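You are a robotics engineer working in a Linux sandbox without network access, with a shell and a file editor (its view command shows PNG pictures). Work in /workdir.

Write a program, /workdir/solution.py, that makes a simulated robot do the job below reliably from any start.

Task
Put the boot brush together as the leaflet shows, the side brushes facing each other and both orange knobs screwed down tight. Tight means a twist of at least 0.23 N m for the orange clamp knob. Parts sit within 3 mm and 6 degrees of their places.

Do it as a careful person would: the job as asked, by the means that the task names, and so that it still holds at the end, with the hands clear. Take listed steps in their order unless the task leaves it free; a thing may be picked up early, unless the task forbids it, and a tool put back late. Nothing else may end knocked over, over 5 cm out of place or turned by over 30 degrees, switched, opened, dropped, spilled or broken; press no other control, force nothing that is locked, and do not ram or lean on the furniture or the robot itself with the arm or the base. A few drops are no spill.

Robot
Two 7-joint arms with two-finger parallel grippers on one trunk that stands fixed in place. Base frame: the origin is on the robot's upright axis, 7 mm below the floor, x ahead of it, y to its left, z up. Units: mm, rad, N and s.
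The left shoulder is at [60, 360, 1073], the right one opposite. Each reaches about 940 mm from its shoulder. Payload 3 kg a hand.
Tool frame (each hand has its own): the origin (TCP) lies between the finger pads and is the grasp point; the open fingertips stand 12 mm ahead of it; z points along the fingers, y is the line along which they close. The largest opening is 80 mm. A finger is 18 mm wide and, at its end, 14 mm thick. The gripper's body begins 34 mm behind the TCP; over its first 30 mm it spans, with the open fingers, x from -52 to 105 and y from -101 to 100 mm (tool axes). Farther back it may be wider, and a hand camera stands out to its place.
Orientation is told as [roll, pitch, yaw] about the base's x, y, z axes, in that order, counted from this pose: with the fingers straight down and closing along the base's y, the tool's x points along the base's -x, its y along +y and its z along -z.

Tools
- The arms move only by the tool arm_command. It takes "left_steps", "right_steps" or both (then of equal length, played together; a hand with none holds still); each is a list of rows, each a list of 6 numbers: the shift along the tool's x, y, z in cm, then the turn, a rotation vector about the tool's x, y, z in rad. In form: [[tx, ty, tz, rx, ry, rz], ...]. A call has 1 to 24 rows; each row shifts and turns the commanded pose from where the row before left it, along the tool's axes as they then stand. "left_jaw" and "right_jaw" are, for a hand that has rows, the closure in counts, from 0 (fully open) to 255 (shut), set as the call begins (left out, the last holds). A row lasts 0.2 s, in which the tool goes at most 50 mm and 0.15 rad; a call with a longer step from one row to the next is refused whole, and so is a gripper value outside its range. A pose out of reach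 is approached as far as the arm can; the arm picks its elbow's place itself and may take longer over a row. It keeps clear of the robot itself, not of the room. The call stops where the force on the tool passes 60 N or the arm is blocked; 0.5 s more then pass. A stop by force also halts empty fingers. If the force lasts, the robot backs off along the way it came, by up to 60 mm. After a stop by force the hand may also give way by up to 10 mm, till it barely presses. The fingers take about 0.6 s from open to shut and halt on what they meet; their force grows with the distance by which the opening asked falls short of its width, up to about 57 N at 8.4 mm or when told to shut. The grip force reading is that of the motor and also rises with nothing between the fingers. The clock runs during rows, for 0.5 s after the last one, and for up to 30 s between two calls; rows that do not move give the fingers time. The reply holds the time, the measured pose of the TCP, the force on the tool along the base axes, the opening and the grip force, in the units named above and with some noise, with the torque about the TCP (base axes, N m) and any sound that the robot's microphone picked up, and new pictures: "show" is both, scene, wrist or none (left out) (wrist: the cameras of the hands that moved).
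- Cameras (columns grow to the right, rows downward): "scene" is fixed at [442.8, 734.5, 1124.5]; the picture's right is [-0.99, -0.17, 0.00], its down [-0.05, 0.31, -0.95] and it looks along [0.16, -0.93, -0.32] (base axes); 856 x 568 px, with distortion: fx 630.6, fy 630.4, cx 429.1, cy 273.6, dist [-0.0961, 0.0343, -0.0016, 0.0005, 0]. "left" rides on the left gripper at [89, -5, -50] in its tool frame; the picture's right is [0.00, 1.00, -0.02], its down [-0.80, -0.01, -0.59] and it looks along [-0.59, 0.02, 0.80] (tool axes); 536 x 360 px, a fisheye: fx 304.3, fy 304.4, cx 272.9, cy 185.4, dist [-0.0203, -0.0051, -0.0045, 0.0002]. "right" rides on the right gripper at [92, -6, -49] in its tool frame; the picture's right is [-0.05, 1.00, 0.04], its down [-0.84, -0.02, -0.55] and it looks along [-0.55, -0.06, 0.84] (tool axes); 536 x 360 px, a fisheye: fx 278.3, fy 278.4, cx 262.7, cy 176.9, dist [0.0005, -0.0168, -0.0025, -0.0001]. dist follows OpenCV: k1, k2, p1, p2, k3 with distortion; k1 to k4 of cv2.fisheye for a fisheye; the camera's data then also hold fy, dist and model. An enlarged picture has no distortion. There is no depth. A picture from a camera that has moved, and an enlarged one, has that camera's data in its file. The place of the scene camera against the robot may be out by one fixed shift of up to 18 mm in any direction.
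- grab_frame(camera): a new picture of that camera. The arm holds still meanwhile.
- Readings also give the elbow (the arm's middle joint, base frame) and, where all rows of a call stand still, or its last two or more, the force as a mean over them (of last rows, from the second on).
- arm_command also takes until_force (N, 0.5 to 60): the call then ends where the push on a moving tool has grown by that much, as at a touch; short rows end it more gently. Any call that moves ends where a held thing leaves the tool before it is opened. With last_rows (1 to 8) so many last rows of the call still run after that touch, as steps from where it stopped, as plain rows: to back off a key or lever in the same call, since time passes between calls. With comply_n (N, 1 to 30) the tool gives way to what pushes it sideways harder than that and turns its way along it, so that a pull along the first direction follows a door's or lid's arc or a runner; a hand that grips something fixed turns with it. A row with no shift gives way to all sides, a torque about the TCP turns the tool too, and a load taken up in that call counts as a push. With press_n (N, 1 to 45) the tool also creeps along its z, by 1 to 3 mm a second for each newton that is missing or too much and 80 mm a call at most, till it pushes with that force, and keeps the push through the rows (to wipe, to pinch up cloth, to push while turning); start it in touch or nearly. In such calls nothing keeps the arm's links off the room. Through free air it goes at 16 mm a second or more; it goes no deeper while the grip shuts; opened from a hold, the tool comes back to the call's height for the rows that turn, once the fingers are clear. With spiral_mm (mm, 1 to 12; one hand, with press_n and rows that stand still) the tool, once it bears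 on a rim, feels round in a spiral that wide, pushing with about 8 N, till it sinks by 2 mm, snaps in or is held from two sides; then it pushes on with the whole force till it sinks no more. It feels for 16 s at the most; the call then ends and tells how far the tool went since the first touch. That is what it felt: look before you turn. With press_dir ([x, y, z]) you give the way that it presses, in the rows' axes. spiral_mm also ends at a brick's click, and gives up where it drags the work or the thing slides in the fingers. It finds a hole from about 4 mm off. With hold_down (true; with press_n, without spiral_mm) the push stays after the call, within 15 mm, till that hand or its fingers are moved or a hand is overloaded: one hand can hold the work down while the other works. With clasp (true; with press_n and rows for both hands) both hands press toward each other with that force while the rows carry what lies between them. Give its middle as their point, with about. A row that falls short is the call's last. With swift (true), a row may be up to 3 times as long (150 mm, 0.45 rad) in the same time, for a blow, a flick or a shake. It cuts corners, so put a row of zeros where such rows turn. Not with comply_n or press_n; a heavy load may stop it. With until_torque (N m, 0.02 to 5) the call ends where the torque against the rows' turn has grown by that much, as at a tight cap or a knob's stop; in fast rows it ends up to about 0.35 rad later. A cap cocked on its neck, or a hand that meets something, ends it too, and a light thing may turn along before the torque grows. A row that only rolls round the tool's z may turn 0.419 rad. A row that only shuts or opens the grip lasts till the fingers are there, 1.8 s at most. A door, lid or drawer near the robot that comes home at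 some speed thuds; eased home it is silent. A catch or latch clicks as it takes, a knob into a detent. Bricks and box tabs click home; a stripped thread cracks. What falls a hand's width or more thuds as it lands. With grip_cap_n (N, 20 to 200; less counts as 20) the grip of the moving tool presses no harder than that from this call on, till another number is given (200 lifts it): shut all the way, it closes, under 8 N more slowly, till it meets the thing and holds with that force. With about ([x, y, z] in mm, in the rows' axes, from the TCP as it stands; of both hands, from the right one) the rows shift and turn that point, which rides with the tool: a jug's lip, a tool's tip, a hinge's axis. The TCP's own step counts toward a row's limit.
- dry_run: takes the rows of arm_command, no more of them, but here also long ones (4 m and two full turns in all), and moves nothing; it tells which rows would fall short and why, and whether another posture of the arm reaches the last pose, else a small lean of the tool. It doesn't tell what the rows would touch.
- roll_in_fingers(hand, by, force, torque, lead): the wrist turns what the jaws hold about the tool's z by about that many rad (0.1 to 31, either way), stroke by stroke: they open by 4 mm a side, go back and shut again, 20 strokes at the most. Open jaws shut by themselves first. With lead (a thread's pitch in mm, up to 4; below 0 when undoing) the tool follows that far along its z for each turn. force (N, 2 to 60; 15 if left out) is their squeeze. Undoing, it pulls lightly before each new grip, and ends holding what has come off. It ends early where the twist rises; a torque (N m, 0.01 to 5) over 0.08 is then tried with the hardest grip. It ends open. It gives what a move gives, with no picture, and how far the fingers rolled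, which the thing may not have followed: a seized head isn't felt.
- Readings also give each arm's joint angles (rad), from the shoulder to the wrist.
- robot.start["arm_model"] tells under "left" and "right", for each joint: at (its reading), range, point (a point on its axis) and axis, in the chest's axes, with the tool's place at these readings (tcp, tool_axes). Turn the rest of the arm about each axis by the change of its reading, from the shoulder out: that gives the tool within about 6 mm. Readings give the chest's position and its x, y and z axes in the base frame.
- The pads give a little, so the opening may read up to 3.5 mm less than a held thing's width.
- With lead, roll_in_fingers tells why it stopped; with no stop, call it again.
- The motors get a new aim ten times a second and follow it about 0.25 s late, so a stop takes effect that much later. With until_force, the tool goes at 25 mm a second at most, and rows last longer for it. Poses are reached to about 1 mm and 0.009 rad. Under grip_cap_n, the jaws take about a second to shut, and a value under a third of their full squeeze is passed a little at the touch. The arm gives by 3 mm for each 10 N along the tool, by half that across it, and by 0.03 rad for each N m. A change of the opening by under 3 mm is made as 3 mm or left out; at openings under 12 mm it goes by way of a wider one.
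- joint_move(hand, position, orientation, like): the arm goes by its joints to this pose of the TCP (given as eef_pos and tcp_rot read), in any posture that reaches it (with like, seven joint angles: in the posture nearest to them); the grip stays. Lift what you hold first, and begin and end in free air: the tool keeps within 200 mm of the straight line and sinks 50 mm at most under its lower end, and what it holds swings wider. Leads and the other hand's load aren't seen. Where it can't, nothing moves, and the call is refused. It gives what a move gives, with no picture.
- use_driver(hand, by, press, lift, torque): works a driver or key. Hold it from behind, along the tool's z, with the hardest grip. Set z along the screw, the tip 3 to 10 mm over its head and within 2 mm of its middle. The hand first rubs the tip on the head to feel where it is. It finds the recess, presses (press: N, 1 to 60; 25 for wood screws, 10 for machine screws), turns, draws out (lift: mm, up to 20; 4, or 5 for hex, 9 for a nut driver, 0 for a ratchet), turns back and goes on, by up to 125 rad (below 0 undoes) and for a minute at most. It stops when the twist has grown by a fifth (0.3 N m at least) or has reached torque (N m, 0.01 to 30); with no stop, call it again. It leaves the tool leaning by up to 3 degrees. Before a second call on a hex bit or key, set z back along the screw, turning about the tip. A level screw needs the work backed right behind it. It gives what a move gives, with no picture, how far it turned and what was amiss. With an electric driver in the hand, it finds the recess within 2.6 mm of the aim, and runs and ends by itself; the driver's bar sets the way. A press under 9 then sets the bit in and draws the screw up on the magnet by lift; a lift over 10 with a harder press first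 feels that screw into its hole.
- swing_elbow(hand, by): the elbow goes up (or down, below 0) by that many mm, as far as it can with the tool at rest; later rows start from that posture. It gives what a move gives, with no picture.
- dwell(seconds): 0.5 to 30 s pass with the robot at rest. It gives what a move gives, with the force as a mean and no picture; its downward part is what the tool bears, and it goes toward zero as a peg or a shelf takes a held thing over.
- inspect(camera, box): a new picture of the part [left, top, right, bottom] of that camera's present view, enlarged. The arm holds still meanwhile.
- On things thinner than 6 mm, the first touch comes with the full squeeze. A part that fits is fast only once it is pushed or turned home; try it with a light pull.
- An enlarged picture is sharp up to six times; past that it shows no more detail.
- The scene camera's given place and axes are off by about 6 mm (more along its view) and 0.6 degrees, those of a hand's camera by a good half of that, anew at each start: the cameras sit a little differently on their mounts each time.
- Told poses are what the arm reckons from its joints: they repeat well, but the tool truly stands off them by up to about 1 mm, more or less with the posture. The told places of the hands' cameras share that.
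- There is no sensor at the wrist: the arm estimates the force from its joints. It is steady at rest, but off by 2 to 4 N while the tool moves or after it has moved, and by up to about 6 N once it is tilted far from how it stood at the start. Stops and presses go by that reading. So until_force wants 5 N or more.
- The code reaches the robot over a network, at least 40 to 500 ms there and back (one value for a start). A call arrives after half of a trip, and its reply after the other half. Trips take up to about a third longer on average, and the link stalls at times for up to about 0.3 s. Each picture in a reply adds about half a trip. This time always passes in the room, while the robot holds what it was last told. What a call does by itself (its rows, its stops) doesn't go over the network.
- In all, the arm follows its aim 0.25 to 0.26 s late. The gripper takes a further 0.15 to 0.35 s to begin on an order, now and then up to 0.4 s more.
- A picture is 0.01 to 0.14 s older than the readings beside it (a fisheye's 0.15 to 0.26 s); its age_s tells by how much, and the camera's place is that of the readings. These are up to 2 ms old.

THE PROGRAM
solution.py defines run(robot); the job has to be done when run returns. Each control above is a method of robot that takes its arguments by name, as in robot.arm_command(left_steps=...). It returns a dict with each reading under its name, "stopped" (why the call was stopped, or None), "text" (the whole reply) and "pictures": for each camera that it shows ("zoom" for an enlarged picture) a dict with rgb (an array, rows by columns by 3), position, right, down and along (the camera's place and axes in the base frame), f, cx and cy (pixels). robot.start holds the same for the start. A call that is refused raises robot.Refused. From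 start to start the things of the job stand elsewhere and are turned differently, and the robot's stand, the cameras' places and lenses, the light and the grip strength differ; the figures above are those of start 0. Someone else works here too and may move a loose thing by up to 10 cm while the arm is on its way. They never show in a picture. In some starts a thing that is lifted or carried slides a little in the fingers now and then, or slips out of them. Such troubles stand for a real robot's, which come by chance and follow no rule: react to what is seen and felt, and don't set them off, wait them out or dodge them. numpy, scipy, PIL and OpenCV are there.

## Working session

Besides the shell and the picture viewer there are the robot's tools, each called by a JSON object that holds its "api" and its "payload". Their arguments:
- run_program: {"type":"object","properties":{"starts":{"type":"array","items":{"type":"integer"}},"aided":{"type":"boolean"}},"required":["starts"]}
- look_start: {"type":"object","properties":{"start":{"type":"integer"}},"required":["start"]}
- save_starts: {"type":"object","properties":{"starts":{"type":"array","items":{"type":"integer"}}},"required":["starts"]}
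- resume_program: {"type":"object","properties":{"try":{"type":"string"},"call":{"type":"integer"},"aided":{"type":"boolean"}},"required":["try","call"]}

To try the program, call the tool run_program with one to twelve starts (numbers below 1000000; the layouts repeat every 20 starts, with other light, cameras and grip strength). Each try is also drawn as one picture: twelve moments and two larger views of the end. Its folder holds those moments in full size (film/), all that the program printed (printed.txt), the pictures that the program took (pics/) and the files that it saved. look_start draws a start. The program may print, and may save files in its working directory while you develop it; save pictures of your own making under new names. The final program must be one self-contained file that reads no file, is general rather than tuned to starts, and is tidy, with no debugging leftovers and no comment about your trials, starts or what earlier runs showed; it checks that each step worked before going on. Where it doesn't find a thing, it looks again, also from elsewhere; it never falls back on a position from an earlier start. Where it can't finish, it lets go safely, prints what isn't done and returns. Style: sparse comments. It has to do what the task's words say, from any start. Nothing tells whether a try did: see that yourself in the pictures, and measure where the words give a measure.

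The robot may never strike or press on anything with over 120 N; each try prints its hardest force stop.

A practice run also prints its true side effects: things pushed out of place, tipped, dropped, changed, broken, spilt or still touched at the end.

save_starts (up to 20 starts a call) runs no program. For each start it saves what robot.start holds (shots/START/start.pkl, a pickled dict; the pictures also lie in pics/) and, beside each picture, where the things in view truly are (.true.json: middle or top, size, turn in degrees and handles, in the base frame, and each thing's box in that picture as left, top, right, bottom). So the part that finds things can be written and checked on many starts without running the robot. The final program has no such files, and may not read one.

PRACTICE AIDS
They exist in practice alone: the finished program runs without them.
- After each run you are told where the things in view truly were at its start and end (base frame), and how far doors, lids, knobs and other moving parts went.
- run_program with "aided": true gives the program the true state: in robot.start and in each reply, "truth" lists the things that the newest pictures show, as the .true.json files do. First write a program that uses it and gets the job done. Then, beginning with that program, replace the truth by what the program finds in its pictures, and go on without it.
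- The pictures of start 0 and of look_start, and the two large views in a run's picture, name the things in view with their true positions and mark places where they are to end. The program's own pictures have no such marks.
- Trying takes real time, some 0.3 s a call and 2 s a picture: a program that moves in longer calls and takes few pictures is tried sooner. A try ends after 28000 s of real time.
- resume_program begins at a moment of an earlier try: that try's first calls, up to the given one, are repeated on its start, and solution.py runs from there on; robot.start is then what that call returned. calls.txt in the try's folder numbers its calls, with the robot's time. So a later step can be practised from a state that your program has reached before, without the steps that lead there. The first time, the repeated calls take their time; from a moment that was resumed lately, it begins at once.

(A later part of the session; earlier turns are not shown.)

```bash
cd /workdir && cat src/h_job.py
```

```text
# ---------------------------------------------------------------- screwing a knob down

THREAD_PITCH = 1.25
KNOB_GRIP = 18.5
WRIST_GIVE = 0.03


class Screw:
    """Turns a knob down its stud stroke by stroke; the knob is in the fingers to begin with."""

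    def __init__(self, arm, seat_height):
        self.arm, self.seat_height, self.width = arm, seat_height, arm.width
        self.axis = arm.held.pose @ frame(axes=DOWN)
        self.height, self.lag = (arm.pose @ self.axis)[2, 3], 0.0
        arm.held = None

    def turn(self, angle, step, **options):
        """Turns about the knob's axis, the tightening way; tells whether it was stopped."""
        arm, count = self.arm, int(np.ceil(abs(angle) / step))
        poses = [self.axis @ flat(0, 0, 0, a) @ inverse(self.axis) for a in np.linspace(0, angle, count + 1)]
        before = arm.wrist_turn(arm.pose)
        stopped = arm.command(np.round(rows_through(poses), 6).tolist(), **options)
        turned = before - arm.wrist_turn(arm.pose)
        self.height -= max(turned, 0) * THREAD_PITCH / (2 * np.pi)
        self.lag += angle - turned
        return stopped

    def twist(self):
        """The torque on the knob; how far the wrist lags behind its aim backs the noisy reading."""
        return 0.6 * (self.lag - 0.003) / WRIST_GIVE + 0.4 * self.arm.twist

    def stroke(self, angle, step, press):
        """Tells whether the knob grew stiff on the way."""
        angle = min(angle, 23.9 * step, self.arm.wrist_turn(self.arm.pose) + WRIST_RANGE)
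        return self.turn(angle, step, press_n=press, press_dir=self.axis[:3, 2].tolist(), until_torque=0.33)

    def regrip(self):
        """Lets go of the knob, winds the wrist back by whole flats and takes it again."""
        arm = self.arm
        arm.ease()
        arm.jaw(self.width + 14)
        knob = arm.aim @ self.axis
        arm.go(tool_pose((*knob[:2, 3], max(self.height, self.seat_height) + KNOB_GRIP), lean_and_yaw(arm.aim)[1]), 3)
        self.axis = np.eye(4)
        flats = int((WRIST_RANGE - arm.wrist_turn(arm.pose)) / (np.pi / 4))
        if flats:
            self.turn(-flats * np.pi / 4, 0.4)
        arm.jaw(0)
        self.lag = 0.0
        if abs(arm.width - self.width) > 3.5:
            raise Failed("the knob came off its stud")

    def tighten(self):
        """Turns on in small steps, pressing the base down so that it does not turn along."""
        self.arm.press(32)
        twists, tight = [], False
        while len(twists) < 8 and not tight:
            self.turn(0.1, 0.05, press_n=32 + len(twists))
            twists.append(self.twist())
            tight = any(sum(twists[-count:]) / count > least for count, least in ((2, 0.46), (3, 0.37), (5, 0.31)))
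            if len(twists) > 3 and np.mean(twists[-3:]) < 0.15:
                break
        self.arm.ease()
        return tight

    def run(self):
        self.arm.jaw(0)
        stiff = self.stroke(np.pi, 0.14, 6)
        for _ in range(80):
            left = self.height - self.seat_height
            if left < -5:
                break
            if stiff or self.arm.wrist_turn(self.arm.pose) < 0.5 - WRIST_RANGE:
                self.regrip()
            if stiff and self.tighten():
                return
            if left > 2.5:
                stiff = self.stroke(2 * np.pi, 0.4, 8)
            else:
                stiff = self.stroke(1.0, 0.12, 26) or self.twist() > 0.2
        raise Failed("the knob did not get tight")


# ---------------------------------------------------------------- the job

class Job:
    def __init__(self, robot):
        self.bench = Bench(robot)
        self.planner = Planner(self.bench)
        self.grasp, self.setbacks = None, (Failed, robot.Refused)

    def undone(self):
        return [seat.kind for kind in ORDER for seat in self.bench.open_seats(kind)]

    def work(self):
        surveyed, setbacks = False, 0
        for _ in range(70):
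            try:
                if not surveyed:
                    self.let_go()
                    self.bench.survey(np.random.default_rng(setbacks).uniform(-40, 20, 2) * (setbacks > 0))
                    surveyed = True
                if not self.undone():
                    return
                self.step(self.undone()[0])
            except self.setbacks as setback:
                print(f"Looking again: {setback}")
                self.planner.mishaps += [self.grasp] if self.grasp else []
                self.grasp, surveyed, setbacks = None, False, setbacks + 1
                if setbacks > SETBACKS:
                    return

    def step(self, kind):
        bench = self.bench
        if kind == "riser" and self.planner.post_reach(bench.base) < 4:
            self.slide_base(self.planner.base_move())
            return
        move = self.approach(kind)
        bench.loose.remove(move.grasp.part)
        self.take(move.grasp)
        if move.seat:
            self.fit(move)
        elif move.face is None:
            self.lay(move.grasp.arm, move.target)
        else:
            self.tip_over(move)

    def plan(self, kind, parts=()):
        parts = [part for part in parts if part.kind == kind] or self.bench.lying(kind)
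        if not parts:
            raise Failed(f"no {kind} in sight")
        return self.planner.next_move(parts, self.bench.open_seats(kind))

    def approach(self, kind):
        """Hovers over the next part to take, and plans again from a close look at it."""
        bench, move = self.bench, self.plan(kind)
        for _ in range(4):
            grasp, arm, part = move.grasp, move.grasp.arm, move.grasp.part
            self.grasp = grasp
            bench.make_way(arm)
            arm.jaw(grasp.opening)
            bench.travel(arm, backed_off(grasp.pose, max(45, bench.table + 80 - grasp.pose[2, 3])))
            fit = bench.recheck(part, [arm.look()])
            if fit.support < 0.6 and fit.visible:
                bench.loose.remove(part)
                raise Failed(f"the {part.kind} is not where it was")
            part.pose = fit.part.pose
            move = self.plan(kind, [part])
            way = inverse(grasp.pose) @ move.grasp.pose
            if move.grasp.arm is arm and move.grasp.part is part and norm(way[:3, 3]) < 20 and norm(rotvec(way)) < 0.5:
                return move
        raise Failed(f"no steady view of the {kind}")

    def take(self, grasp):
        self.grasp, arm = grasp, grasp.arm
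        arm.jaw(grasp.opening)
        arm.go(backed_off(grasp.pose, arm.aim[2, 3] - grasp.pose[2, 3]), guard=12)
        arm.go(grasp.pose, guard=10)
        short = (inverse(arm.pose) @ grasp.pose)[:3, 3] * [1, 0, 1]
        arm.grip()
        if not 0.78 * grasp.width < arm.width < grasp.width + 3:
            raise Failed(f"the fingers did not close on the {grasp.part.kind}")
        arm.held = grasp.part.at(frame(short) @ grasp.grip)

    def release(self, arm):
        """Opens as far as there is room and backs away upward."""
        room = clearance(hand_boxes(arm.pose, arm.width + 5)[:6], self.bench.points())
        arm.held = None
        arm.jaw(arm.width + 5 + np.clip(2 * room - 2, 0, 11))
        clear = backed_off(arm.aim, 30)
        arm.go(clear if arm.reaches(clear) else raised(arm.aim, 30), 8)
        arm.go(at_height(arm.aim, max(arm.aim[2, 3], self.bench.table + 160)), 25)

    def lower(self, arm, target):
        """Brings the held part down on the table."""
        goal = target.pose @ inverse(arm.held.pose)
        self.bench.travel(arm, raised(goal, 40))
        if not arm.move(raised(goal, 15), guard=8):
            arm.move(raised(goal, -1.5), 1.5, guard=6)
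        if arm.pose[2, 3] > goal[2, 3] + 20:
            raise Failed("something is in the way on the table")

    def lay(self, arm, target):
        self.lower(arm, target)
        self.release(arm)
        self.bench.loose.append(target)

    def tip_over(self, move):
        """Opens with the part on its edge and helps it over with the trailing finger."""
        arm, target = move.grasp.arm, move.target
        onward = -unit(target.pose[:3, :3] @ move.face * [1, 1, 0])
        self.lower(arm, target)
        arm.held = None
        arm.jaw(arm.width + 16)
        arm.move(frame(onward * 22 + UP * 4) @ arm.aim, 3, guard=10)
        self.release(arm)
        tipped = target.levelled(move.face).resting(*(target.centre + 8 * onward)[:2], self.bench.table)
        if not self.bench.examine(tipped):
            raise Failed(f"the {target.kind} is not where it was put")

    def slide_base(self, move):
        bench, grasp, arm = self.bench, move.grasp, move.grasp.arm
        bench.make_way(arm)
        arm.jaw(grasp.opening)
        bench.travel(arm, raised(grasp.pose, 60))
        if not bench.track_base([arm.look()]):
            raise Failed("the base is not where it was")
        grasp.pose = grasp.holding(bench.base)
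        self.take(grasp)
        arm.held = None
        arm.jaw(0)
        arm.go(grasp.holding(move.target), guard=25)
        bench.base = move.target
        arm.jaw(30)
        self.release(arm)
        if not bench.track_base([bench.look_at(arm, bench.base.centre, 0)], 12):
            raise Failed("the base did not follow")

    def let_go(self):
        """Frees the hands, laying down what they hold."""
        for arm in self.bench.arms:
            if arm.held:
                arm.grip()
            if arm.held and arm.width > 8:
                try:
                    self.lay_aside(arm)
                except self.setbacks as setback:
                    print(f"Letting go where it is: {setback}")
            if arm.held or arm.pose[2, 3] < self.bench.table + 150:
                self.release(arm)

    def lay_aside(self, arm):
        part = arm.load(arm.pose)
        grasp = Grasp(arm, part, arm.pose, arm.width)
        for target in self.planner.free_places(part.levelled(), (0, 0.8, -0.8)):
            if self.planner.can_set_down(grasp, target):
                return self.lay(arm, target)
        raise Failed("no free place on the table")

    def check_hold(self, arm, view):
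        """Measures how the part sits in the fingers."""
        part = arm.load(view.tool)
        fit = refit(part, [view], (6, 1, 10, 0, 0, 0), (10, 1, 10, 0, 0.25, 0), axes=view.tool[:3, :3])
        if fit.visible and fit.support < 0.35:
            raise Failed(f"the {part.kind} has shifted in the fingers")
        arm.held = part.at(inverse(view.tool) @ fit.part.pose)
        return fit.part

    def line_up(self, arm, seat, target):
        """Holds the part just over its seat, going by views that show both."""
        bench = self.bench
        foot = bench.table + ENTRY[seat.kind] * target.scale + 18
        bench.travel(arm, at_height(target.pose, foot) @ inverse(arm.held.pose))
        for _ in range(4):
            view = arm.look()
            if not bench.track_base([view], boxes=self.check_hold(arm, view).boxes(2)):
                raise Failed("the base is not where it was")
            target = seat.nearest(bench.base, target.pose)
            goal = at_height(target.pose, foot) @ inverse(arm.held.pose)
            error = norm((goal - arm.pose)[:2, 3])
            arm.go(goal, guard=12)
            if error < 2:
                break
        return target

    def fit(self, move):
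        bench, arm, seat = self.bench, move.grasp.arm, move.seat
        if not seat.holds(bench.base, move.grasp.part):
            self.put_in(arm, seat, move.target)
        if seat.kind == "knob":
            Screw(arm, move.target.pose[2, 3]).run()
        self.release(arm)
        self.check_seat(arm, seat)

    def put_in(self, arm, seat, target):
        for _ in range(3):
            target = self.line_up(arm, seat, target)
            hover = arm.aim[2, 3]
            if seat.kind in BRUSHES:
                arm.jaw(0)
            if self.start_knob(arm, target) if seat.kind == "knob" else self.insert(arm, target):
                return
            arm.go(at_height(arm.aim, hover), 5)
        raise Failed(f"the {seat.kind} did not go into its seat")

    def work_in(self, arm, bottom, enough):
        """Lowers the tool below that height. On a rim it hops about before it slides, which may drag the base."""
        centre = arm.aim
        for hop in range(1, 12):
            arm.move(at_height(arm.aim, bottom), 2, guard=7)
            height = arm.pose[2, 3]
            if height < enough:
                return True
            shift = rot(UP * 2.4 * hop) @ [0.5 + 0.6 * np.sqrt(hop), 0, 0]
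            arm.go(at_height(arm.aim, height + 2.5))
            arm.go(at_height(frame(shift) @ centre @ flat(0, 0, 0, 0.005 * np.sin(4 * hop)), height + 2.5))
        height = arm.press(9, spiral=4)
        arm.go(at_height(arm.aim, height))
        return height < enough

    def insert(self, arm, target):
        """Lowers the part till it bears in its seat; a riser goes as far as the hand can follow it."""
        depth = lowest_on(target, arm.held.pose, self.bench.table)[2, 3]
        bottom = depth - (0 if target.kind == "riser" else 4)
        return self.work_in(arm, bottom, depth + (2 if target.kind == "tread brush" else 6))

    def start_knob(self, arm, target):
        """Sets the knob on its stud, which has entered when the knob sinks deeper than it does off centre."""
        tip = at_height(target.pose, self.bench.table + STUD * target.scale) @ inverse(arm.held.pose)
        aside = tip @ frame((0, 5, 0))
        arm.move(raised(aside, 6), guard=7)
        if not arm.move(raised(aside, -10), 1.5, guard=6):
            return False
        level = arm.pose[2, 3]
        arm.held = arm.held.at(inverse(at_height(tip, level)) @ tip @ arm.held.pose)
        arm.go(at_height(aside, level + 4))
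        arm.go(at_height(tip, level + 4))
        return self.work_in(arm, level - 16, level - 1.5) and arm.pose[2, 3] > level - 8

    def check_seat(self, arm, seat):
        bench = self.bench
        turn = arm.wrist_turn(arm.pose)
        views = [bench.look(arm), bench.look_at(arm, bench.base.centre, turn - np.copysign(1.3, turn))]
        if not bench.track_base(views, 15, seat.parts(bench.base)[0].boxes(4)):
            raise Failed("the base is not where it was")
        if not bench.sits(seat, views):
            raise Failed(f"the {seat.kind} does not sit right")
        bench.mark(seat, True)

    def withdraw(self):
        try:
            self.let_go()
            for arm in self.bench.arms:
                self.bench.park(arm)
        except self.setbacks as setback:
            print(f"The arms are not parked: {setback}")


SETBACKS = 6


def run(robot):
    job = Job(robot)
    job.work()
    job.withdraw()
    if job.undone():
        print("Not fitted: " + ", ".join(job.undone()))
```

```bash
cd /workdir && cat src/c_vision.py src/d_colour.py
```

```text
# ---------------------------------------------------------------- measuring by edges

# The mix of red, green and blue that falls from a material to its surroundings.
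EDGE_CONTRAST = {"green": (-0.5, -0.3, -0.2), "black": (0.4, -1.4, 0.7), "hole": (0.4, 0.4, 0.2),
                 "wood": (1.0, -0.6, -0.4), "orange": (0.8, -0.9, 0.0)}


class View:
    """One picture of a hand's camera."""

    def __init__(self, picture, arm):
        self.lens, self.arm, self.width = picture, arm, arm.width
        self.rgb = np.asarray(picture["rgb"], np.float32)
        self.smooth = cv2.GaussianBlur(self.rgb, (0, 0), 0.6)
        u, _, v = np.linalg.svd(np.array([picture[k] for k in ("right", "down", "along")]).T)
        self.told = frame(picture["position"], u @ v)
        self.materials = None

    @property
    def camera(self):
        return self.told @ self.arm.camera_error

    @property
    def tool(self):
        return self.told @ inverse(self.arm.mount)

    @property
    def fingers(self):
        return hand_boxes(self.tool, self.width)[:7]

    def bend(self, angle):
        return angle * np.polyval([*self.lens["dist"][::-1], 1], angle ** 2)

    def pixels(self, points):
        """Fisheye projection of points in the camera's frame."""
        lens = self.lens
        radius = np.hypot(points[..., 0], points[..., 1]) + 1e-9
        gain = self.bend(np.minimum(np.arctan2(radius, points[..., 2]), 1.4)) / radius
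        return points[..., :2] * gain[..., None] * [lens["f"], lens["fy"]] + [lens["cx"], lens["cy"]]

    def project(self, points):
        return self.pixels(apply(inverse(self.camera), points))

    def rays(self):
        """The direction in which each pixel looks."""
        lens, angles = self.lens, np.linspace(0, 1.4, 100)
        rows, columns = np.indices(self.rgb.shape[:2])
        offset = np.dstack([(columns - lens["cx"]) / lens["f"], (rows - lens["cy"]) / lens["fy"]])
        angle = np.interp(np.linalg.norm(offset, axis=2, keepdims=True), self.bend(angles), angles)
        return np.dstack([unit(offset) * np.sin(angle), np.cos(angle)]) @ self.camera[:3, :3].T

    def covers(self, pixels):
        size = np.array(self.rgb.shape[1::-1])
        inside = ((pixels > 3) & (pixels < size - 4)).all(-1)
        return inside & (np.linalg.norm(pixels - size / 2, axis=-1) < self.lens["f"])

    def shows(self, points, boxes=()):
        inside = self.covers(self.project(points))
        inside[inside] = ~screened(self.camera[:3, 3], points[inside], [*self.fingers, *boxes], 1.5)
        return inside


def sample(image, pixels):
    pixels = np.asarray(pixels, np.float32)
    return cv2.remap(image, pixels[..., 0], pixels[..., 1], cv2.INTER_LINEAR, borderMode=cv2.BORDER_REPLICATE)


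class Outline:
    """A part's expected outline in a view, with the edge strength across it at each sample."""

    def __init__(self, part, view, reach, others):
        self.view = view
        eye = apply(inverse(part.pose), view.camera[:3, 3]) / part.scale
        found = []
        for solid in SHAPES[part.kind]:
            if solid.material not in EDGE_CONTRAST:
                continue
            point, along, first, second = solid.edges.transpose(1, 0, 2)
            sight = unit(eye - point)
            outward = unit(np.cross(along, sight))
            outward *= np.sign((outward * (first if solid.hollow else first + second)).sum(1))[:, None]
            point = point + outward * solid.bevel
            own = [(np.eye(4), s.low - s.fuzz, s.high + s.fuzz) for s in part.solids[1:]]
            facing = (sight * second).sum(1)
            keep = facing > 0.2 if solid.hollow else facing * (sight * first).sum(1) < 0
            keep &= ~screened(eye, point, own, 0)
            alike = [(np.eye(4), s.low, s.high) for s in part.solids if s is not solid and s.material == solid.material]
            keep &= ~screened(eye, point - 40 * sight, alike, 0.3)
            contrast = np.tile(EDGE_CONTRAST[solid.material], (len(point), 1))
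            found.append(np.stack([point, along, outward, contrast], 1)[keep])
        found = np.concatenate(found)
        found = found[view.shows(apply(part.pose, found[:, 0] * part.scale), others)]
        self.points, along, outward, contrast = found.transpose(1, 0, 2)
        if not len(found):
            return
        self.pixels, ahead, outside = (view.project(apply(part.pose, self.points * part.scale + 0.1 * d))
                                       for d in (0, along, outward))
        tangent = unit(ahead - self.pixels)
        normal = tangent[:, ::-1] * [1, -1]
        gain = ((outside - self.pixels) * normal).sum(1) * 10
        self.normal = normal * np.sign(gain)[:, None]
        self.tolerance = np.maximum(1.2, 0.7 * np.abs(gain))
        span = np.ceil(reach * np.median(np.abs(gain))) + 3
        self.offsets = np.arange(-span, span + 0.1, 0.5)
        line = self.pixels[:, None] + self.offsets[:, None] * self.normal[:, None]
        colours = np.mean([sample(view.smooth, line + k * tangent[:, None]) for k in (-2, -1, 0, 1, 2)], axis=0)
        level = ndimage.uniform_filter1d(colours.mean(2), 17, axis=1) + 25
        slope = -2 * ndimage.gaussian_filter1d((colours * contrast[:, None]).sum(2), 1.2, axis=1, order=1)
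        self.strength = slope / level
        self.slope = slope

    def displacement(self, pose, scale, camera):
        pixels = self.view.pixels(apply(inverse(camera) @ pose, self.points * scale))
        return ((pixels - self.pixels) * self.normal).sum(1)

    def votes(self, displacements, blur):
        merit = np.tanh(np.maximum(self.strength, 0) / 0.06)
        merit = ndimage.gaussian_filter1d(merit * (self.slope >= ndimage.maximum_filter1d(self.slope, 5, axis=1)),
                                          2 * blur, axis=1, mode="constant")
        index = np.clip(np.rint((displacements - self.offsets[0]) * 2), 0, len(self.offsets) - 1).astype(int)
        return merit[np.arange(len(merit)), index].sum(-1)

    def lock(self):
        """Takes the strongest edge near each sample as its counterpart."""
        index = np.clip((self.slope * np.exp(-(self.offsets / 3) ** 2 / 2)).argmax(1), 2, len(self.offsets) - 3)
        rows = np.arange(len(index))
        index += np.argmax([self.slope[rows, index + k] for k in (-1, 0, 1)], axis=0) - 1
        a, b, c = (self.slope[rows, index + k] for k in (-1, 0, 1))
        self.seen = self.offsets[index] + np.clip(0.25 * (a - c) / np.minimum(a - 2 * b + c, -1e-9), -0.5, 0.5)
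        self.weight = np.clip((self.strength[rows, index] - 0.012) / 0.025, 0, 1) * (b >= np.maximum(a, c))

    def misfit(self, pose, scale, camera):
        return (self.displacement(pose, scale, camera) - self.seen) * self.weight

    def agreement(self, pose, scale, camera):
        return (np.abs(self.displacement(pose, scale, camera) - self.seen) < self.tolerance) & (self.weight > 0.3)


def robust(misfit):
    return np.sign(misfit) * np.sqrt(np.log1p((misfit / 0.5) ** 2))


class Fit:
    """Aligns a part with its edges in the views.

    spread gives how far it may shift along and turn about the given axes, and grow.
    """

    def __init__(self, part, views, spread, others=(), axes=np.eye(3)):
        self.part, self.views, self.others, self.axes = part, views, others, axes
        self.basis = np.diag([*spread, 0][:7])[np.nonzero(spread)]
        self.support, self.visible, self.outlines = 0.0, 0, []
        radius = norm(part.high - part.low) / 2
        reach = max(spread[:3]) + max(spread[3:]) * radius
        for share in (1.0, 0.3):
            if self.trace(reach * share):
                self.search(share)
        for _ in range(2):
            if not self.trace(0.5):
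                return
            self.polish()
        agree = np.concatenate([o.agreement(self.part.pose, self.part.scale, o.view.camera) for o in self.outlines])
        self.support, self.visible = agree.mean(), len(agree)

    def moved(self, x):
        pivot, step = frame(self.part.centre, self.axes), x @ self.basis
        return pivot @ nudge(step) @ inverse(pivot) @ self.part.pose, self.part.scale + step[6]

    def trace(self, reach):
        outlines = [Outline(self.part, view, reach, self.others) for view in self.views]
        self.outlines = [o for o in outlines if len(o.points) > 5]
        return self.outlines

    def search(self, share):
        size = len(self.basis)
        rates = [np.array([o.displacement(*self.moved(x * 0.01), o.view.camera) * 100 for x in np.eye(size)])
                 for o in self.outlines]
        random, best = np.random.default_rng(0), np.zeros((1, size))
        for width, blur in ((1.0, 2.0), (0.3, 1.2), (0.1, 0.8)):
            trials = np.repeat(best, 2400 // len(best), axis=0)
            trials = np.r_[best, trials + random.uniform(-1, 1, trials.shape) * width * share]
            votes = sum(o.votes(trials @ rate, blur) for o, rate in zip(self.outlines, rates))
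            best = trials[np.argsort(-votes * (1 - 0.03 * (trials ** 2).sum(1)))[:20]]
        self.part = self.part.at(*self.moved(best[0]))

    def polish(self):
        def residuals(x):
            pose, scale = self.moved(x)
            return np.concatenate([robust(o.misfit(pose, scale, o.view.camera)) for o in self.outlines] + [2 * x])

        for outline in self.outlines:
            outline.lock()
        best = least_squares(residuals, np.zeros(len(self.basis)), max_nfev=12).x
        self.part = self.part.at(*self.moved(best))


def refit(part, views, near, far, others=(), axes=np.eye(3)):
    """The fit close to the expected pose, unless one farther off is clearly better."""
    near, far = (Fit(part, views, spread, others, axes) for spread in (near, far))
    return far if far.support > near.support + 0.15 and far.visible > 0.7 * near.visible else near


def best_fit(part, views, spread, others):
    return max((Fit(p, views, spread, others) for p in part.lookalikes()), key=lambda fit: fit.support)


def calibrate(base, outlines, views, rim=None):
    """Solves for the base's place and scale together with the errors of the cameras' mounts."""
    arms = list(dict.fromkeys(view.arm for view in views))
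    spread = np.r_[20, 20, 20, 0.1, 0.05, np.tile([3, 3, 4, 0.006, 0.006, 0.006], len(arms))]

    def adopt(x):
        x = x * spread
        for i, arm in enumerate(arms):
            arm.camera_error = nudge(x[5 + 6 * i:])
        return base.pose @ flat(*x[:4]), base.scale + x[4]

    def residuals(x, loss):
        pose, scale = adopt(x)
        touch = [] if rim is None else [10 * (pose[2, 3] + RIM * scale - rim)]
        return np.concatenate([loss(o.misfit(pose, scale, o.view.camera)) for o in outlines] + [x, touch])

    x = least_squares(residuals, np.zeros(len(spread)), args=(np.positive,), max_nfev=10).x
    for _ in range(3):
        x = least_squares(residuals, x, args=(robust,), max_nfev=15).x
        solved = Part("base", *adopt(x))
        outlines = [o for o in (Outline(solved, view, 0.5, ()) for view in views) if len(o.points) > 20]
        for outline in outlines:
            outline.lock()
    return solved


# ---------------------------------------------------------------- finding by colour

# Mean and spread of log(red / green), log(green) and log(blue / green), counted from the table's.
MATERIALS = {"table": ((0, 0, 0), (0.025, 0.3, 0.035)), "green": ((-0.16, -0.58, -0.05), (0.07, 0.22, 0.07)),
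             "black": ((0.08, -0.9, 0.13), (0.045, 0.4, 0.07)), "straw": ((0.35, -1.1, -0.36), (0.1, 0.35, 0.17)),
             "wood": ((0.33, -0.1, -0.22), (0.07, 0.3, 0.1)), "bristle": ((0.24, -1.1, 0), (0.1, 0.35, 0.11)),
             "orange": ((0.66, -0.3, -0.27), (0.13, 0.25, 0.2)), "paper": ((0.12, 0.27, 0.13), (0.04, 0.2, 0.07)),
             "other": ((0, 0, 0), (1, 1, 1))}
CHANNEL = {name: i for i, name in enumerate(MATERIALS)}
CHANNEL |= {"collar": CHANNEL["black"], "post": CHANNEL["green"]}
CELL = 4.0
AREA = np.stack(np.mgrid[220:1040:CELL, -620:620:CELL], -1)


def cell_of(points):
    index = np.rint((points[..., :2] - AREA[0, 0]) / CELL)
    return tuple(np.clip(index, 0, np.array(AREA.shape[:2]) - 1).astype(int).T)


def lifted(places, z):
    return np.c_[places.reshape(-1, 2), np.full(places.size // 2, z)]


def backdrop(view, points, z):
    """Where the lines of sight through the points come down to that height."""
    eye = view.camera[:3, 3]
    return eye + (points - eye) * (eye[2] - z) / (eye[2] - points[:, 2:])


def classify(view, bare, boxes):
    """Gives each pixel its likely materials; the commonest colour at the bare points is the table's."""
    logs = np.log(cv2.GaussianBlur(view.rgb, (0, 0), 1.3) + 6)
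    tints = logs - logs[..., 1:2] * np.float32([1, 0, 1])
    bare = bare[view.shows(bare, boxes)]
    if len(bare) < 20:
        view.materials = np.zeros((*tints.shape[:2], len(MATERIALS)), np.float32)
        return
    seen = sample(tints, view.project(bare[::len(bare) // 500 + 1])[None])[0]
    alike = np.exp(-(((seen[:, None] - seen) / MATERIALS["table"][1]) ** 2).sum(2) / 2)
    tints -= np.average(seen, axis=0, weights=alike[alike.sum(1).argmax()])
    odds = np.dstack([np.exp(-(((tints - mean) / spread) ** 2).sum(2) / 2) / spread.prod()
                      for mean, spread in np.float32(list(MATERIALS.values()))])
    view.materials = odds / (odds.sum(2, keepdims=True) + 1e-12)


def materials_at(view, points, boxes=()):
    found = np.zeros((len(points), len(MATERIALS)), np.float32)
    shown = view.shows(points, boxes)
    columns, rows = np.rint(view.project(points[shown])).astype(int).T
    found[shown] = view.materials[rows, columns]
    return found


class Plan:
    """Top-down maps of the materials that the views show at each height."""

    def __init__(self, views, boxes=()):
        self.views, self.boxes, self.levels = views, boxes, {}

    def level(self, z):
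        z = round(z / 3) * 3
        if z not in self.levels:
            total = sum(materials_at(view, lifted(AREA, z), self.boxes) for view in self.views)
            self.levels[z] = (total / np.maximum(total.sum(1, keepdims=True), 1)).reshape(*AREA.shape[:2], -1)
        return self.levels[z]

    def likeness(self, part):
        """For each cell, how well the colours match the part if its middle stood there."""
        half = int(norm(part.high - part.low) / 2 / CELL) + 4
        layers = sorted(((c[:, 2].max(), CHANNEL[s.material], c) for s, c in zip(part.solids, part.corners())
                         if s.material != "post"), key=lambda layer: layer[0])
        labels = np.zeros((2 * half + 1,) * 2, np.uint8)
        for label, (_, _, corners) in enumerate(layers, 1):
            outline = np.int32(((corners - part.centre)[:, 1::-1] / CELL + half) * 16)
            cv2.fillConvexPoly(labels, cv2.convexHull(outline), label, shift=4)
        gap = ndimage.distance_transform_edt(labels == 0)
        around = (gap > 1) & (gap < 3.5)
        score = 0
        for label, (top, channel, _) in enumerate(layers, 1):
            inside = labels == label
            kernel = (inside - 0.7 * around * inside.sum() / around.sum()) / (labels > 0).sum()
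            score = score + cv2.filter2D(self.level(top)[..., channel], -1, kernel)
        return score

    def candidates(self, part, support, allowed, least=0.3):
        """Likely places of the part, resting as it does now at the given height, with their scores."""
        turned = [part.at(flat(0, 0, 0, yaw) @ part.pose).resting(0, 0, support)
                  for yaw in np.linspace(0, 2 * np.pi, 48, endpoint=False)]
        scores = np.array([self.likeness(p) for p in turned]) * allowed
        best = scores.max(0)
        peaks = np.argwhere((best > least) & (best == ndimage.maximum_filter(best, 11)))
        found = [(best[i, j], turned[scores[:, i, j].argmax()].resting(*AREA[i, j], support)) for i, j in peaks]
        return sorted(found, key=lambda item: -item[0])[:6]


class Search:
    """Looks for a part in any pose, by the colours that the known things leave unexplained."""

    def __init__(self, part, views, known, table):
        self.part, self.views, self.table, self.random = part, views, table, np.random.default_rng(0)
        self.maps = [self.unexplained(view, known) for view in views]
        self.points, self.normals, self.channels = map(np.array, zip(*self.patches(part.posed((0, 0, 0), np.eye(3)))))
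        self.normals *= 4 / np.abs(self.normals).sum()

    @staticmethod
    def patches(part):
        """Points on the surface, each with its normal scaled by its area, and its material."""
        spacing = np.prod(part.high - part.low) ** (1 / 3) / 4
        for solid, (pose, low, high) in zip(part.solids, part.boxes()):
            size = (high - low) * ([1, 1, 1] if len(solid.faces) == 6 else [0.86, 0.86, 1])
            for normal in np.r_[np.eye(3), -np.eye(3)]:
                counts = np.where(normal, 1, np.ceil(size / spacing)).astype(int)
                cells = (np.argwhere(np.ones(counts)) + 0.5) / counts + (normal - 1) / 2
                points = apply(pose, (low + high) / 2 + cells * size)
                for point in points[box_distance(points + normal, part.boxes()) > 0]:
                    yield point, normal * size[normal == 0].prod() / len(points), CHANNEL[solid.material]

    @staticmethod
    def unexplained(view, known):
        """For each pixel, how much better each material would explain it, and how far off the known things are."""
        eye = view.camera[:3, 3]
        ends = eye + view.rays()
        depth = np.where(view.covers(view.project(ends)), np.inf, 0)
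        expected = view.materials[..., CHANNEL["table"]]
        things = [(box, solid.material) for part in known for solid, box in zip(part.solids, part.boxes())]
        for box, material in things + [(box, "other") for box in view.fingers]:
            distance = first_hit(eye, ends, box)
            expected = np.where(distance < depth, view.materials[..., CHANNEL[material]], expected)
            depth = np.minimum(depth, distance)
        return view.materials - np.maximum(expected, 0.25)[..., None], depth

    def merits(self, centres, axes):
        """Scores the poses, after raising those that reach into the table."""
        points = self.points @ axes.transpose(0, 2, 1)
        centres[:, 2] = np.maximum(centres[:, 2], self.table - points[..., 2].min(1))
        points += centres[:, None]
        normals = self.normals @ axes.transpose(0, 2, 1)
        total, seen = 0, 1
        for view, (gain, depth) in zip(self.views, self.maps):
            sight = view.camera[:3, 3] - points
            distance = np.linalg.norm(sight, axis=2)
            pixels = np.clip(np.rint(view.project(points)), 0, np.array(depth.shape[::-1]) - 1).astype(int)
            rows, columns = pixels[..., 1], pixels[..., 0]
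            weight = np.maximum((normals * sight).sum(2), 0) / distance * (distance < depth[rows, columns] + 3)
            total, seen = total + (weight * gain[rows, columns, self.channels]).sum(1), seen + weight.sum(1)
        return total / np.sqrt(seen * len(self.views))

    def merit(self, part):
        return self.merits(part.centre[None], part.pose[None, :3, :3])[0]

    def spots(self, ground):
        """Where above the open ground something unexplained shows, best in the part's colours."""
        places = AREA[::2, ::2][ground[::2, ::2]]
        points = np.concatenate([lifted(places, self.table + z) for z in range(10, 125, 12)])
        total, seen = 0, 2
        for view, (gain, depth) in zip(self.views, self.maps):
            pixels = np.clip(np.rint(view.project(points)), 0, np.array(depth.shape[::-1]) - 1).astype(int)
            shown = np.linalg.norm(points - view.camera[:3, 3], axis=1) < depth[pixels[:, 1], pixels[:, 0]]
            shown &= ground[cell_of(backdrop(view, points, self.table))]
            gain = cv2.GaussianBlur(gain[..., np.unique(self.channels)].max(2), (0, 0), 3) + 0.6
            total, seen = total + shown * gain[pixels[:, 1], pixels[:, 0]], seen + shown
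        scores = total / seen
        for _ in range(5):
            spot = points[scores.argmax()]
            scores[np.linalg.norm(points - spot, axis=1) < 60] = -1
            yield spot

    def refine(self, spot):
        """The best pose near the spot, with its merit."""
        size = norm(self.part.high - self.part.low)
        centres = spot + self.random.normal(size=(3000, 3)) * [size / 7, size / 7, 8]
        faces = self.part.faces[self.random.integers(len(self.part.faces), size=3000)]
        level = Rotation.from_euler("zyz", np.c_[-np.arctan2(faces[:, 1], faces[:, 0]), -np.arccos(faces[:, 2]),
                                                 self.random.uniform(0, 2 * np.pi, 3000)])
        tilts = self.random.normal(size=(3000, 3)) * self.random.choice([0, 0.4], size=(3000, 1))
        axes = (Rotation.from_rotvec(tilts) * level).as_matrix()
        keep = np.argsort(-self.merits(centres, axes))
        for count, width in ((40, 0.25), (40, 0.2), (24, 0.15), (16, 0.1), (8, 0.07), (4, 0.04), (2, 0.025)):
            centres, axes = (np.repeat(a[keep[:count]], 960 // count, axis=0) for a in (centres, axes))
            steps = self.random.normal(size=(960, 6)) * width
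            steps[::960 // count] = 0
            centres, axes = centres + steps[:, :3] * size / 4, Rotation.from_rotvec(steps[:, 3:]).as_matrix() @ axes
            merits = self.merits(centres, axes)
            keep = merits.reshape(count, -1).argmax(1) + np.arange(0, 960, 960 // count)
            keep = keep[np.argsort(-merits[keep])]
        return merits[keep[0]], self.part.posed(centres[keep[0]], axes[keep[0]])


class Room:
    """The table's outline, and the space taken by leaflets and other things that are not parts."""

    def __init__(self, views, table, parts):
        ground = Plan(views).level(table)
        bare = ndimage.binary_opening(ground[..., CHANNEL["table"]] > 0.7, iterations=3)
        labels, _ = ndimage.label(ndimage.binary_dilation(bare, iterations=6))
        bare &= labels == np.bincount(labels[bare]).argmax()
        self.bare = lifted(AREA[bare], table)
        self.top = self.hull(bare)
        beyond = self.hull(np.maximum.accumulate(bare, axis=0))
        paper = (ground[..., CHANNEL["paper"]] > 0.5) & (ground[..., CHANNEL["table"]] < 0.1)
        paper &= ndimage.binary_erosion(beyond, iterations=3) & (AREA[..., 0] > AREA[bare][:, 0].mean())
        behind = np.maximum.accumulate(ndimage.binary_opening(paper, np.ones((3, 5))), axis=0)
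        self.top &= ~behind
        behind = ndimage.maximum_filter1d(behind, 7, axis=1)
        slope = np.c_[AREA[behind], table + 1.5 * CELL * np.cumsum(behind, axis=0)[behind]]
        self.obstacles = np.r_[slope[slope[:, 2] < table + 290][::2],
                               self.carve(views, table, parts, beyond, behind)]

    def open_ground(self, z):
        """The table without the things that reach above that height."""
        taken = np.zeros_like(self.top)
        taken[cell_of(self.obstacles[self.obstacles[:, 2] > z])] = True
        return self.top & ~ndimage.binary_dilation(taken, iterations=4)

    @staticmethod
    def hull(mask):
        corners = cv2.convexHull(np.int32(np.argwhere(mask)[:, ::-1]))
        return cv2.fillConvexPoly(np.zeros(mask.shape, np.uint8), corners, 1) > 0

    @staticmethod
    def carve(views, table, parts, tabletop, leaflets):
        """Points of what stands on the table, through which no view sees the table or a part."""
        heights = table + np.arange(6, 220, 2 * CELL)
        taken = np.repeat((tabletop & ~leaflets)[::2, ::2, None], len(heights), axis=2)
        cells = np.argwhere(taken)
        points = np.c_[AREA[::2, ::2][cells[:, 0], cells[:, 1]], heights[cells[:, 2]]]
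        sightings = np.zeros(len(points))
        boxes = [box for part in parts for box in part.boxes(5)]
        for view in views:
            eye, found, ends = view.camera[:3, 3], materials_at(view, points), backdrop(view, points, table)
            shown, on_table = found.sum(1) > 0.5, ~leaflets[cell_of(ends)]
            clear = found[:, [CHANNEL["table"], CHANNEL["green"]]].sum(1) > 0.5
            clear |= (found[:, CHANNEL["paper"]] > 0.5) & ~on_table | shown & ~tabletop[cell_of(ends)]
            clear[shown & ~clear] = screened(eye, ends[shown & ~clear], boxes, 0)
            cells, points, sightings = cells[~clear], points[~clear], (sightings + shown * np.where(on_table, 1, 0.2))[~clear]
        taken[:] = False
        taken[tuple(cells[sightings > np.where(points[:, 2] > table + 40, 1.1, 0.9)].T)] = True
        labels, _ = ndimage.label(ndimage.binary_opening(taken, np.ones((2, 2, 2))))
        taken = np.isin(labels, labels[..., :3]) & (labels > 0)
        return points[(taken & ~ndimage.binary_erosion(taken))[tuple(cells.T)]]
```

```bash
cd /workdir && cat dev.py e13.py t22.py fl.sh lg.sh ov.sh; ls runs | tail -12
```

```text
import time as _time, pickle as _pickle, traceback as _tb, sys as _sys
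np.set_printoptions(suppress=True, linewidth=250, legacy="1.25")
_run = run
def run(robot):
    f = open('log.txt', 'w'); S = {'t': 0, 'n': 0, 'truth': {}}; fits = []
    def log(*a): print('%d|%.0f' % (S['n'], S['t']), *a, file=f, flush=True)
    def ps(p): return '%s y%.1f t%.1f' % (np.round(p[:3, 3], 1), np.degrees(yaw_of(p)), np.degrees(tilt_of(p)))
    class Proxy:
        def __getattr__(s, k):
            v = getattr(robot, k)
            if k in ('start', 'Refused'): return v
            def call(**kw):
                r = v(**kw); S['n'] += 1; S['t'] = r.get('time_s', S['t'])
                if 'truth' in r and k == 'grab_frame': S['truth'] = r['truth']
                if k == 'grab_frame':
                    for p in r['pictures'].values(): p['call'] = S['n']
                if k == 'arm_command':
                    sd = 'left' if 'left_steps' in kw else 'right'
                    o = {a: b for a, b in kw.items() if 'steps' not in a and a != 'press_dir'}
                    extra = [l for l in r['text'].split('\n') if not l.startswith(('left', 'right', 'chest', 'time', 'stopped'))]
                    log('   cmd', sd[0], len(kw[sd + '_steps']), o or '', r[sd + '_eef_pos'], r[sd + '_tcp_rot'], 'F', r[sd + '_ft_force'], 'Tz', r[sd + '_ft_torque'][2], 'w', r[sd + '_grip_width'], (r['stopped'] or '')[:110], extra or '')
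                return r
            return call
    def wrapm(cls, name, show=lambda r: ''):
        g = getattr(cls, name)
        def w(self, *a, **k):
            log('>', name, *[x.side if isinstance(x, Arm) else x.kind if isinstance(x, Seat) else x.kind + ps(x.pose) if isinstance(x, Part) else x if isinstance(x, str) else '' for x in a]); t = _time.time()
            try: r = g(self, *a, **k)
            except Failed as e: log('! FAILED', name, e); raise
            if show(r) or _time.time() - t > 1e9: log('<', name, show(r))
            return r
        setattr(cls, name, w)
    for n, v in list(vars(Job).items()):
        if callable(v) and n not in ('__init__', 'undone', 'work', 'plan', 'check_hold', 'put_in'): wrapm(Job, n, lambda r: str(r) if isinstance(r, (bool, np.bool_)) else '')
    for n in ('survey', 'hunt', 'examine', 'touch_rim', 'refind_base'): wrapm(Bench, n, lambda r: '' if r is None else str(r))
    for n in ('run', 'tighten'): wrapm(Screw, n, lambda r: '' if r is None else str(r))
    S['log'] = log; globals()['_S'] = S
    sr = Screw.regrip
    Screw.regrip = lambda s: (log('regrip left %.1f' % (s.height - s.seat_height)), sr(s))
    wrapm(Planner, 'next_move', lambda m: '%s cost %.1f open %.0f at %s lean %s -> %s %s' % (m.grasp.arm.side, m.grasp.cost, m.grasp.opening, np.round(m.grasp.pose[:3, 3]), np.round(lean_and_yaw(m.grasp.pose)[0], 2), 'seat' if m.seat else 'RELAY' if m.face is None else 'TURN', ps(m.target.pose)))
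    fi = Fit.__init__; KN = {'base': 'brush base', 'tread brush': 'tread', 'riser': 'riser', 'side brush': 'side brush', 'knob': 'knob'}
    def finit(self, part, views, spread, others=(), axes=np.eye(3), **k):
        p0 = part.pose.copy(); fi(self, part, views, spread, others, axes, **k)
        who = _sys._getframe(1)
        while who.f_code.co_name in ('refit', 'recheck', 'best_fit', '<listcomp>', '<genexpr>'): who = who.f_back
        who = who.f_code.co_name
        T = [t for t in S['truth'] if KN[part.kind] in t['name']]; e = ''
        if T:
            t = min(T, key=lambda t: norm(self.part.centre - t['centre']))
            e = 'ERR %s %.1f tilt %s' % (np.round(self.part.centre - t['centre'], 1), np.degrees(wrap(yaw_of(self.part.pose) - np.radians(t['yaw']), np.pi / 4 if part.kind == 'knob' else np.pi)), t.get('tilt'))
        d = np.r_[(self.part.centre - apply(p0, (part.low + part.high) / 2)) @ axes, np.degrees(rotvec(self.part.pose @ inverse(p0)) @ axes)]
        log('  fit#%d' % len(fits), who, part.kind, 'sup %.2f n %d' % (self.support, self.visible), 'd', np.round(d, 1), ps(self.part.pose), e)
        fits.append(dict(riders=[(r.material, r.low, r.high) for r in part.riders], who=who, kind=part.kind, p0=p0, pose=self.part.pose.copy(), scale=self.part.scale, spread=spread, others=list(others), axes=axes, support=self.support, truth=T,
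                         views=[(v.lens['call'], v.arm.side, v.width, v.arm.camera_error, v.arm.mount) for v in views]))
    Fit.__init__ = finit
    said = []
    import builtins
    globals()['print'] = lambda *a, **k: builtins.print(*a, **k) if k else said.append(a[0])
    try: _run(Proxy())
    except Exception: log(_tb.format_exc()); print(_tb.format_exc()[-400:])
    _pickle.dump(fits, open('fits.pkl', 'wb'))
    builtins.print(len(said), '; '.join(dict.fromkeys(x.replace('Looking again: ', '')[-60:] for x in said))[-330:])

# dev: drop one part of each kind from a leaning hand
_step = Job.step
_spoiled = set()
def _spoil(self, kind):
    if kind in _spoiled or kind not in KINDS: return _step(self, kind)
    bench = self.bench
    move = self.approach(kind); arm = move.grasp.arm
    _spoiled.add(kind)
    bench.loose.remove(move.grasp.part)
    self.take(move.grasp)
    rg = np.random.default_rng(int(bench.table * 1000) + len(kind))
    part = move.grasp.part
    spot = next(self.planner.free_places(part, [0], 30)).centre
    if rg.random() < ONBASE: spot = bench.base.centre + np.r_[rg.uniform(-50, 50, 2), 0]
    z = bench.table + 90
    lean = rg.choice([-0.9, 0.9]) * np.eye(2)[rg.integers(2)]
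    while True:
        pose = tool_pose((*spot[:2], z), arm.easy_yaw(spot), *lean)
        if bench.gap(arm, pose, bench.points()) > 12: break
        z += 5
    _S['log']('SPOIL', kind, spot, lean, z)
    try: bench.travel(arm, pose)
    except Failed: pass
    arm.held = None
    arm.jaw(80)
    raise Failed('dev drop ' + kind)
Job.step = _spoil
KINDS, ONBASE = ORDER, 0.3
# replay the hunts of runs offline
from off import *
import sys
for d in sys.argv[1:]:
    FF=fits_of(d);n=int(d.split('start')[1])
    D=[f for f in FF if f['who']=='discover'];V=views_of(d,D[0]);base=part_of([f for f in FF if f['who']=='measure_base'][-1]);table=base.pose[2,3]
    for v in V:classify(v,grid((400,-300,table),(760,300,table),15),())
    room=Room(V,table,[base]+[part_of(f) for f in D if f['support']>.75]);ground=room.open_ground(table);seen=set()
    for i,f in enumerate(FF):
        if f['who']=='track_base' and f['support']>.6:base=part_of(f)
        key=(f['views'][0][0],f['kind'])
        if f['who']!='hunt' or key in seen:continue
        seen.add(key);V=views_of(d,f)
        for v in V:classify(v,room.bare[::7],f['others'])
        known=[base]+list({id(b[0]):part_of(g) for b in f['others'] for g in FF[:i] if g['kind']!='base' and np.allclose(g['pose'],b[0])}.values())
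        S=Search(Part(f['kind'],np.eye(4),base.scale),V,known,table);o=[]
        for sp in S.spots(ground):
            m,g=S.refine(sp)
            if not ndimage.binary_dilation(ground,iterations=3)[cell_of(g.centre)]:o.append('-');continue
            ft=best_fit(g,V,ANY_WAY,f['others']);e=min([norm(ft.part.centre-t['centre']) for t in f['truth']]+[999])
            o.append('%.2f+%.2f%s'%(m,ft.support,'*%.0f'%e if e<30 else ''))
        print(n,i,f['kind'][:5],*o,flush=True)
#!/bin/bash
# fl.sh run  : list first-level failures
for d in runs/$1_start*; do echo "== ${d##*start}: $(grep -n 'FAILED' $d/log.txt | awk -F'[:|]' '$2!=p{print;p=$2}' | sed 's/! FAILED //; s/; the commanded.*//; s/stopped in row//; s/the force on the tool changed by as much as was asked/GUARD/' | cut -c1-110 | tr '\n' ';')"; done
#!/bin/bash
# lg.sh run start from to
sed -n "$3,$4p" runs/$1_start$2/log.txt | sed "s/; the commanded.*//; s/; the comm.*//; s/stopped in row/STOP/; s/the force on the tool changed by as much as was asked/GUARD/; s/(\(left\|right\) hand)://; s/'//g; s/until_//g; s/  */ /g; s/\[ /[/g; s/, / /g; s/-0\. /0 /g; s/ 0\. / 0 /g; s/ 0\. / 0 /g; s/ tilt 0//" | cut -c1-${5:-190}
#!/bin/bash
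# ov.sh run start : overview
grep -n "SPOIL\|< next_move\|FAILED step\|FAILED survey\|FAILED let_go\|> examine\|< examine\|> tip_over" runs/$1_start$2/log.txt | sed 's/:[0-9]*|[0-9]* /:/; s/< next_move//; s/! FAILED step/!/; s/  */ /g; s/\[ /[/g; s/\. / /g; s/\.\]/]/g; s/open [0-9]* //; s/-0 /0 /g; s/lean \[0 0 0\] //; s/-> seat.*/-> seat/' | cut -c1-130 | awk -F: -v a=${3:-0} -v b=${4:-99999} '$1>=a&&$1<=b'
027_start100
027_start112
027_start15
028_start112
029_start112
030_start112
031_start112
032_start112
033_start109
033_start110
033_start114
033_start118
```

```bash
cd /workdir && (for s in 109 110 114 118; do python3 t22.py runs/033_start$s > tmp/t22_$s.txt 2>&1 & done; wait; cat tmp/t22_*.txt); nproc
```

```text
109 68 tread 0.48+1.00*1 0.48+1.00*1 0.46+0.97*4 0.23+0.60 0.39+0.99*1
109 102 riser 0.38+0.97*2 0.33+0.97*2 -0.00+0.00*1 -0.09+0.47 -0.42+0.29
109 145 side  0.60+1.00*1 0.60+1.00*1 0.55+1.00*1 0.20+0.55 -0.04+0.23
109 168 side  0.47+0.99*1 0.47+0.99*1 0.16+0.38 0.11+0.55*5 0.02+0.97*7
109 181 side  0.46+0.93*1 0.46+0.93*1 0.14+0.35 0.20+0.66*3 0.04+0.00*1
109 202 knob 0.46+0.87*2 0.02+0.24 0.12+0.00 0.13+0.34 -0.00+0.87*4
110 70 tread 0.38+0.72 0.38+0.73 0.38+0.73 0.23+0.43 -0.14+0.36
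110 78 riser 0.23+0.77 0.12+0.37 -0.00+0.00 -0.35+0.73 0.03+0.34
110 113 tread -0.12+0.29 0.09+0.00*13 0.10+0.16 0.10+0.00*18 0.04+0.00*9
110 130 tread -0.14+0.28 - 0.09+0.00*11 0.09+0.00*13 -
114 70 tread 0.45+1.00*3 0.45+1.00*3 0.45+1.00*2 -0.09+0.45 -0.08+0.31
114 77 riser 0.45+0.92*1 0.02+1.00*1 0.32+0.47*9 -0.04+0.25 0.01+1.00*2
114 114 tread 0.40+1.00*3 0.39+1.00*3 0.39+1.00*3 -0.14+0.24 -0.09+0.26
118 68 tread 0.26+0.64*3 0.16+0.89 0.26+0.61*4 0.13+0.61 0.20+0.58*5
118 94 tread 0.26+0.63*4 0.14+0.89 0.26+0.63*3 0.14+0.49*22 -
118 111 tread 0.27+0.91*1 0.15+0.77 0.27+0.91*1 0.16+0.55*22 -
118 143 riser 0.42+0.95*1 0.26+0.46*4 -0.00+0.00*1 -0.09+0.18 -0.38+0.18
118 183 side  0.47+0.94*2 0.47+0.94*2 0.16+0.52 0.43+0.94*2 0.08+0.41
118 213 knob 0.04+0.71*2 0.15+0.00 -0.00+0.00*2 0.05+0.00 0.02+0.27
2
```

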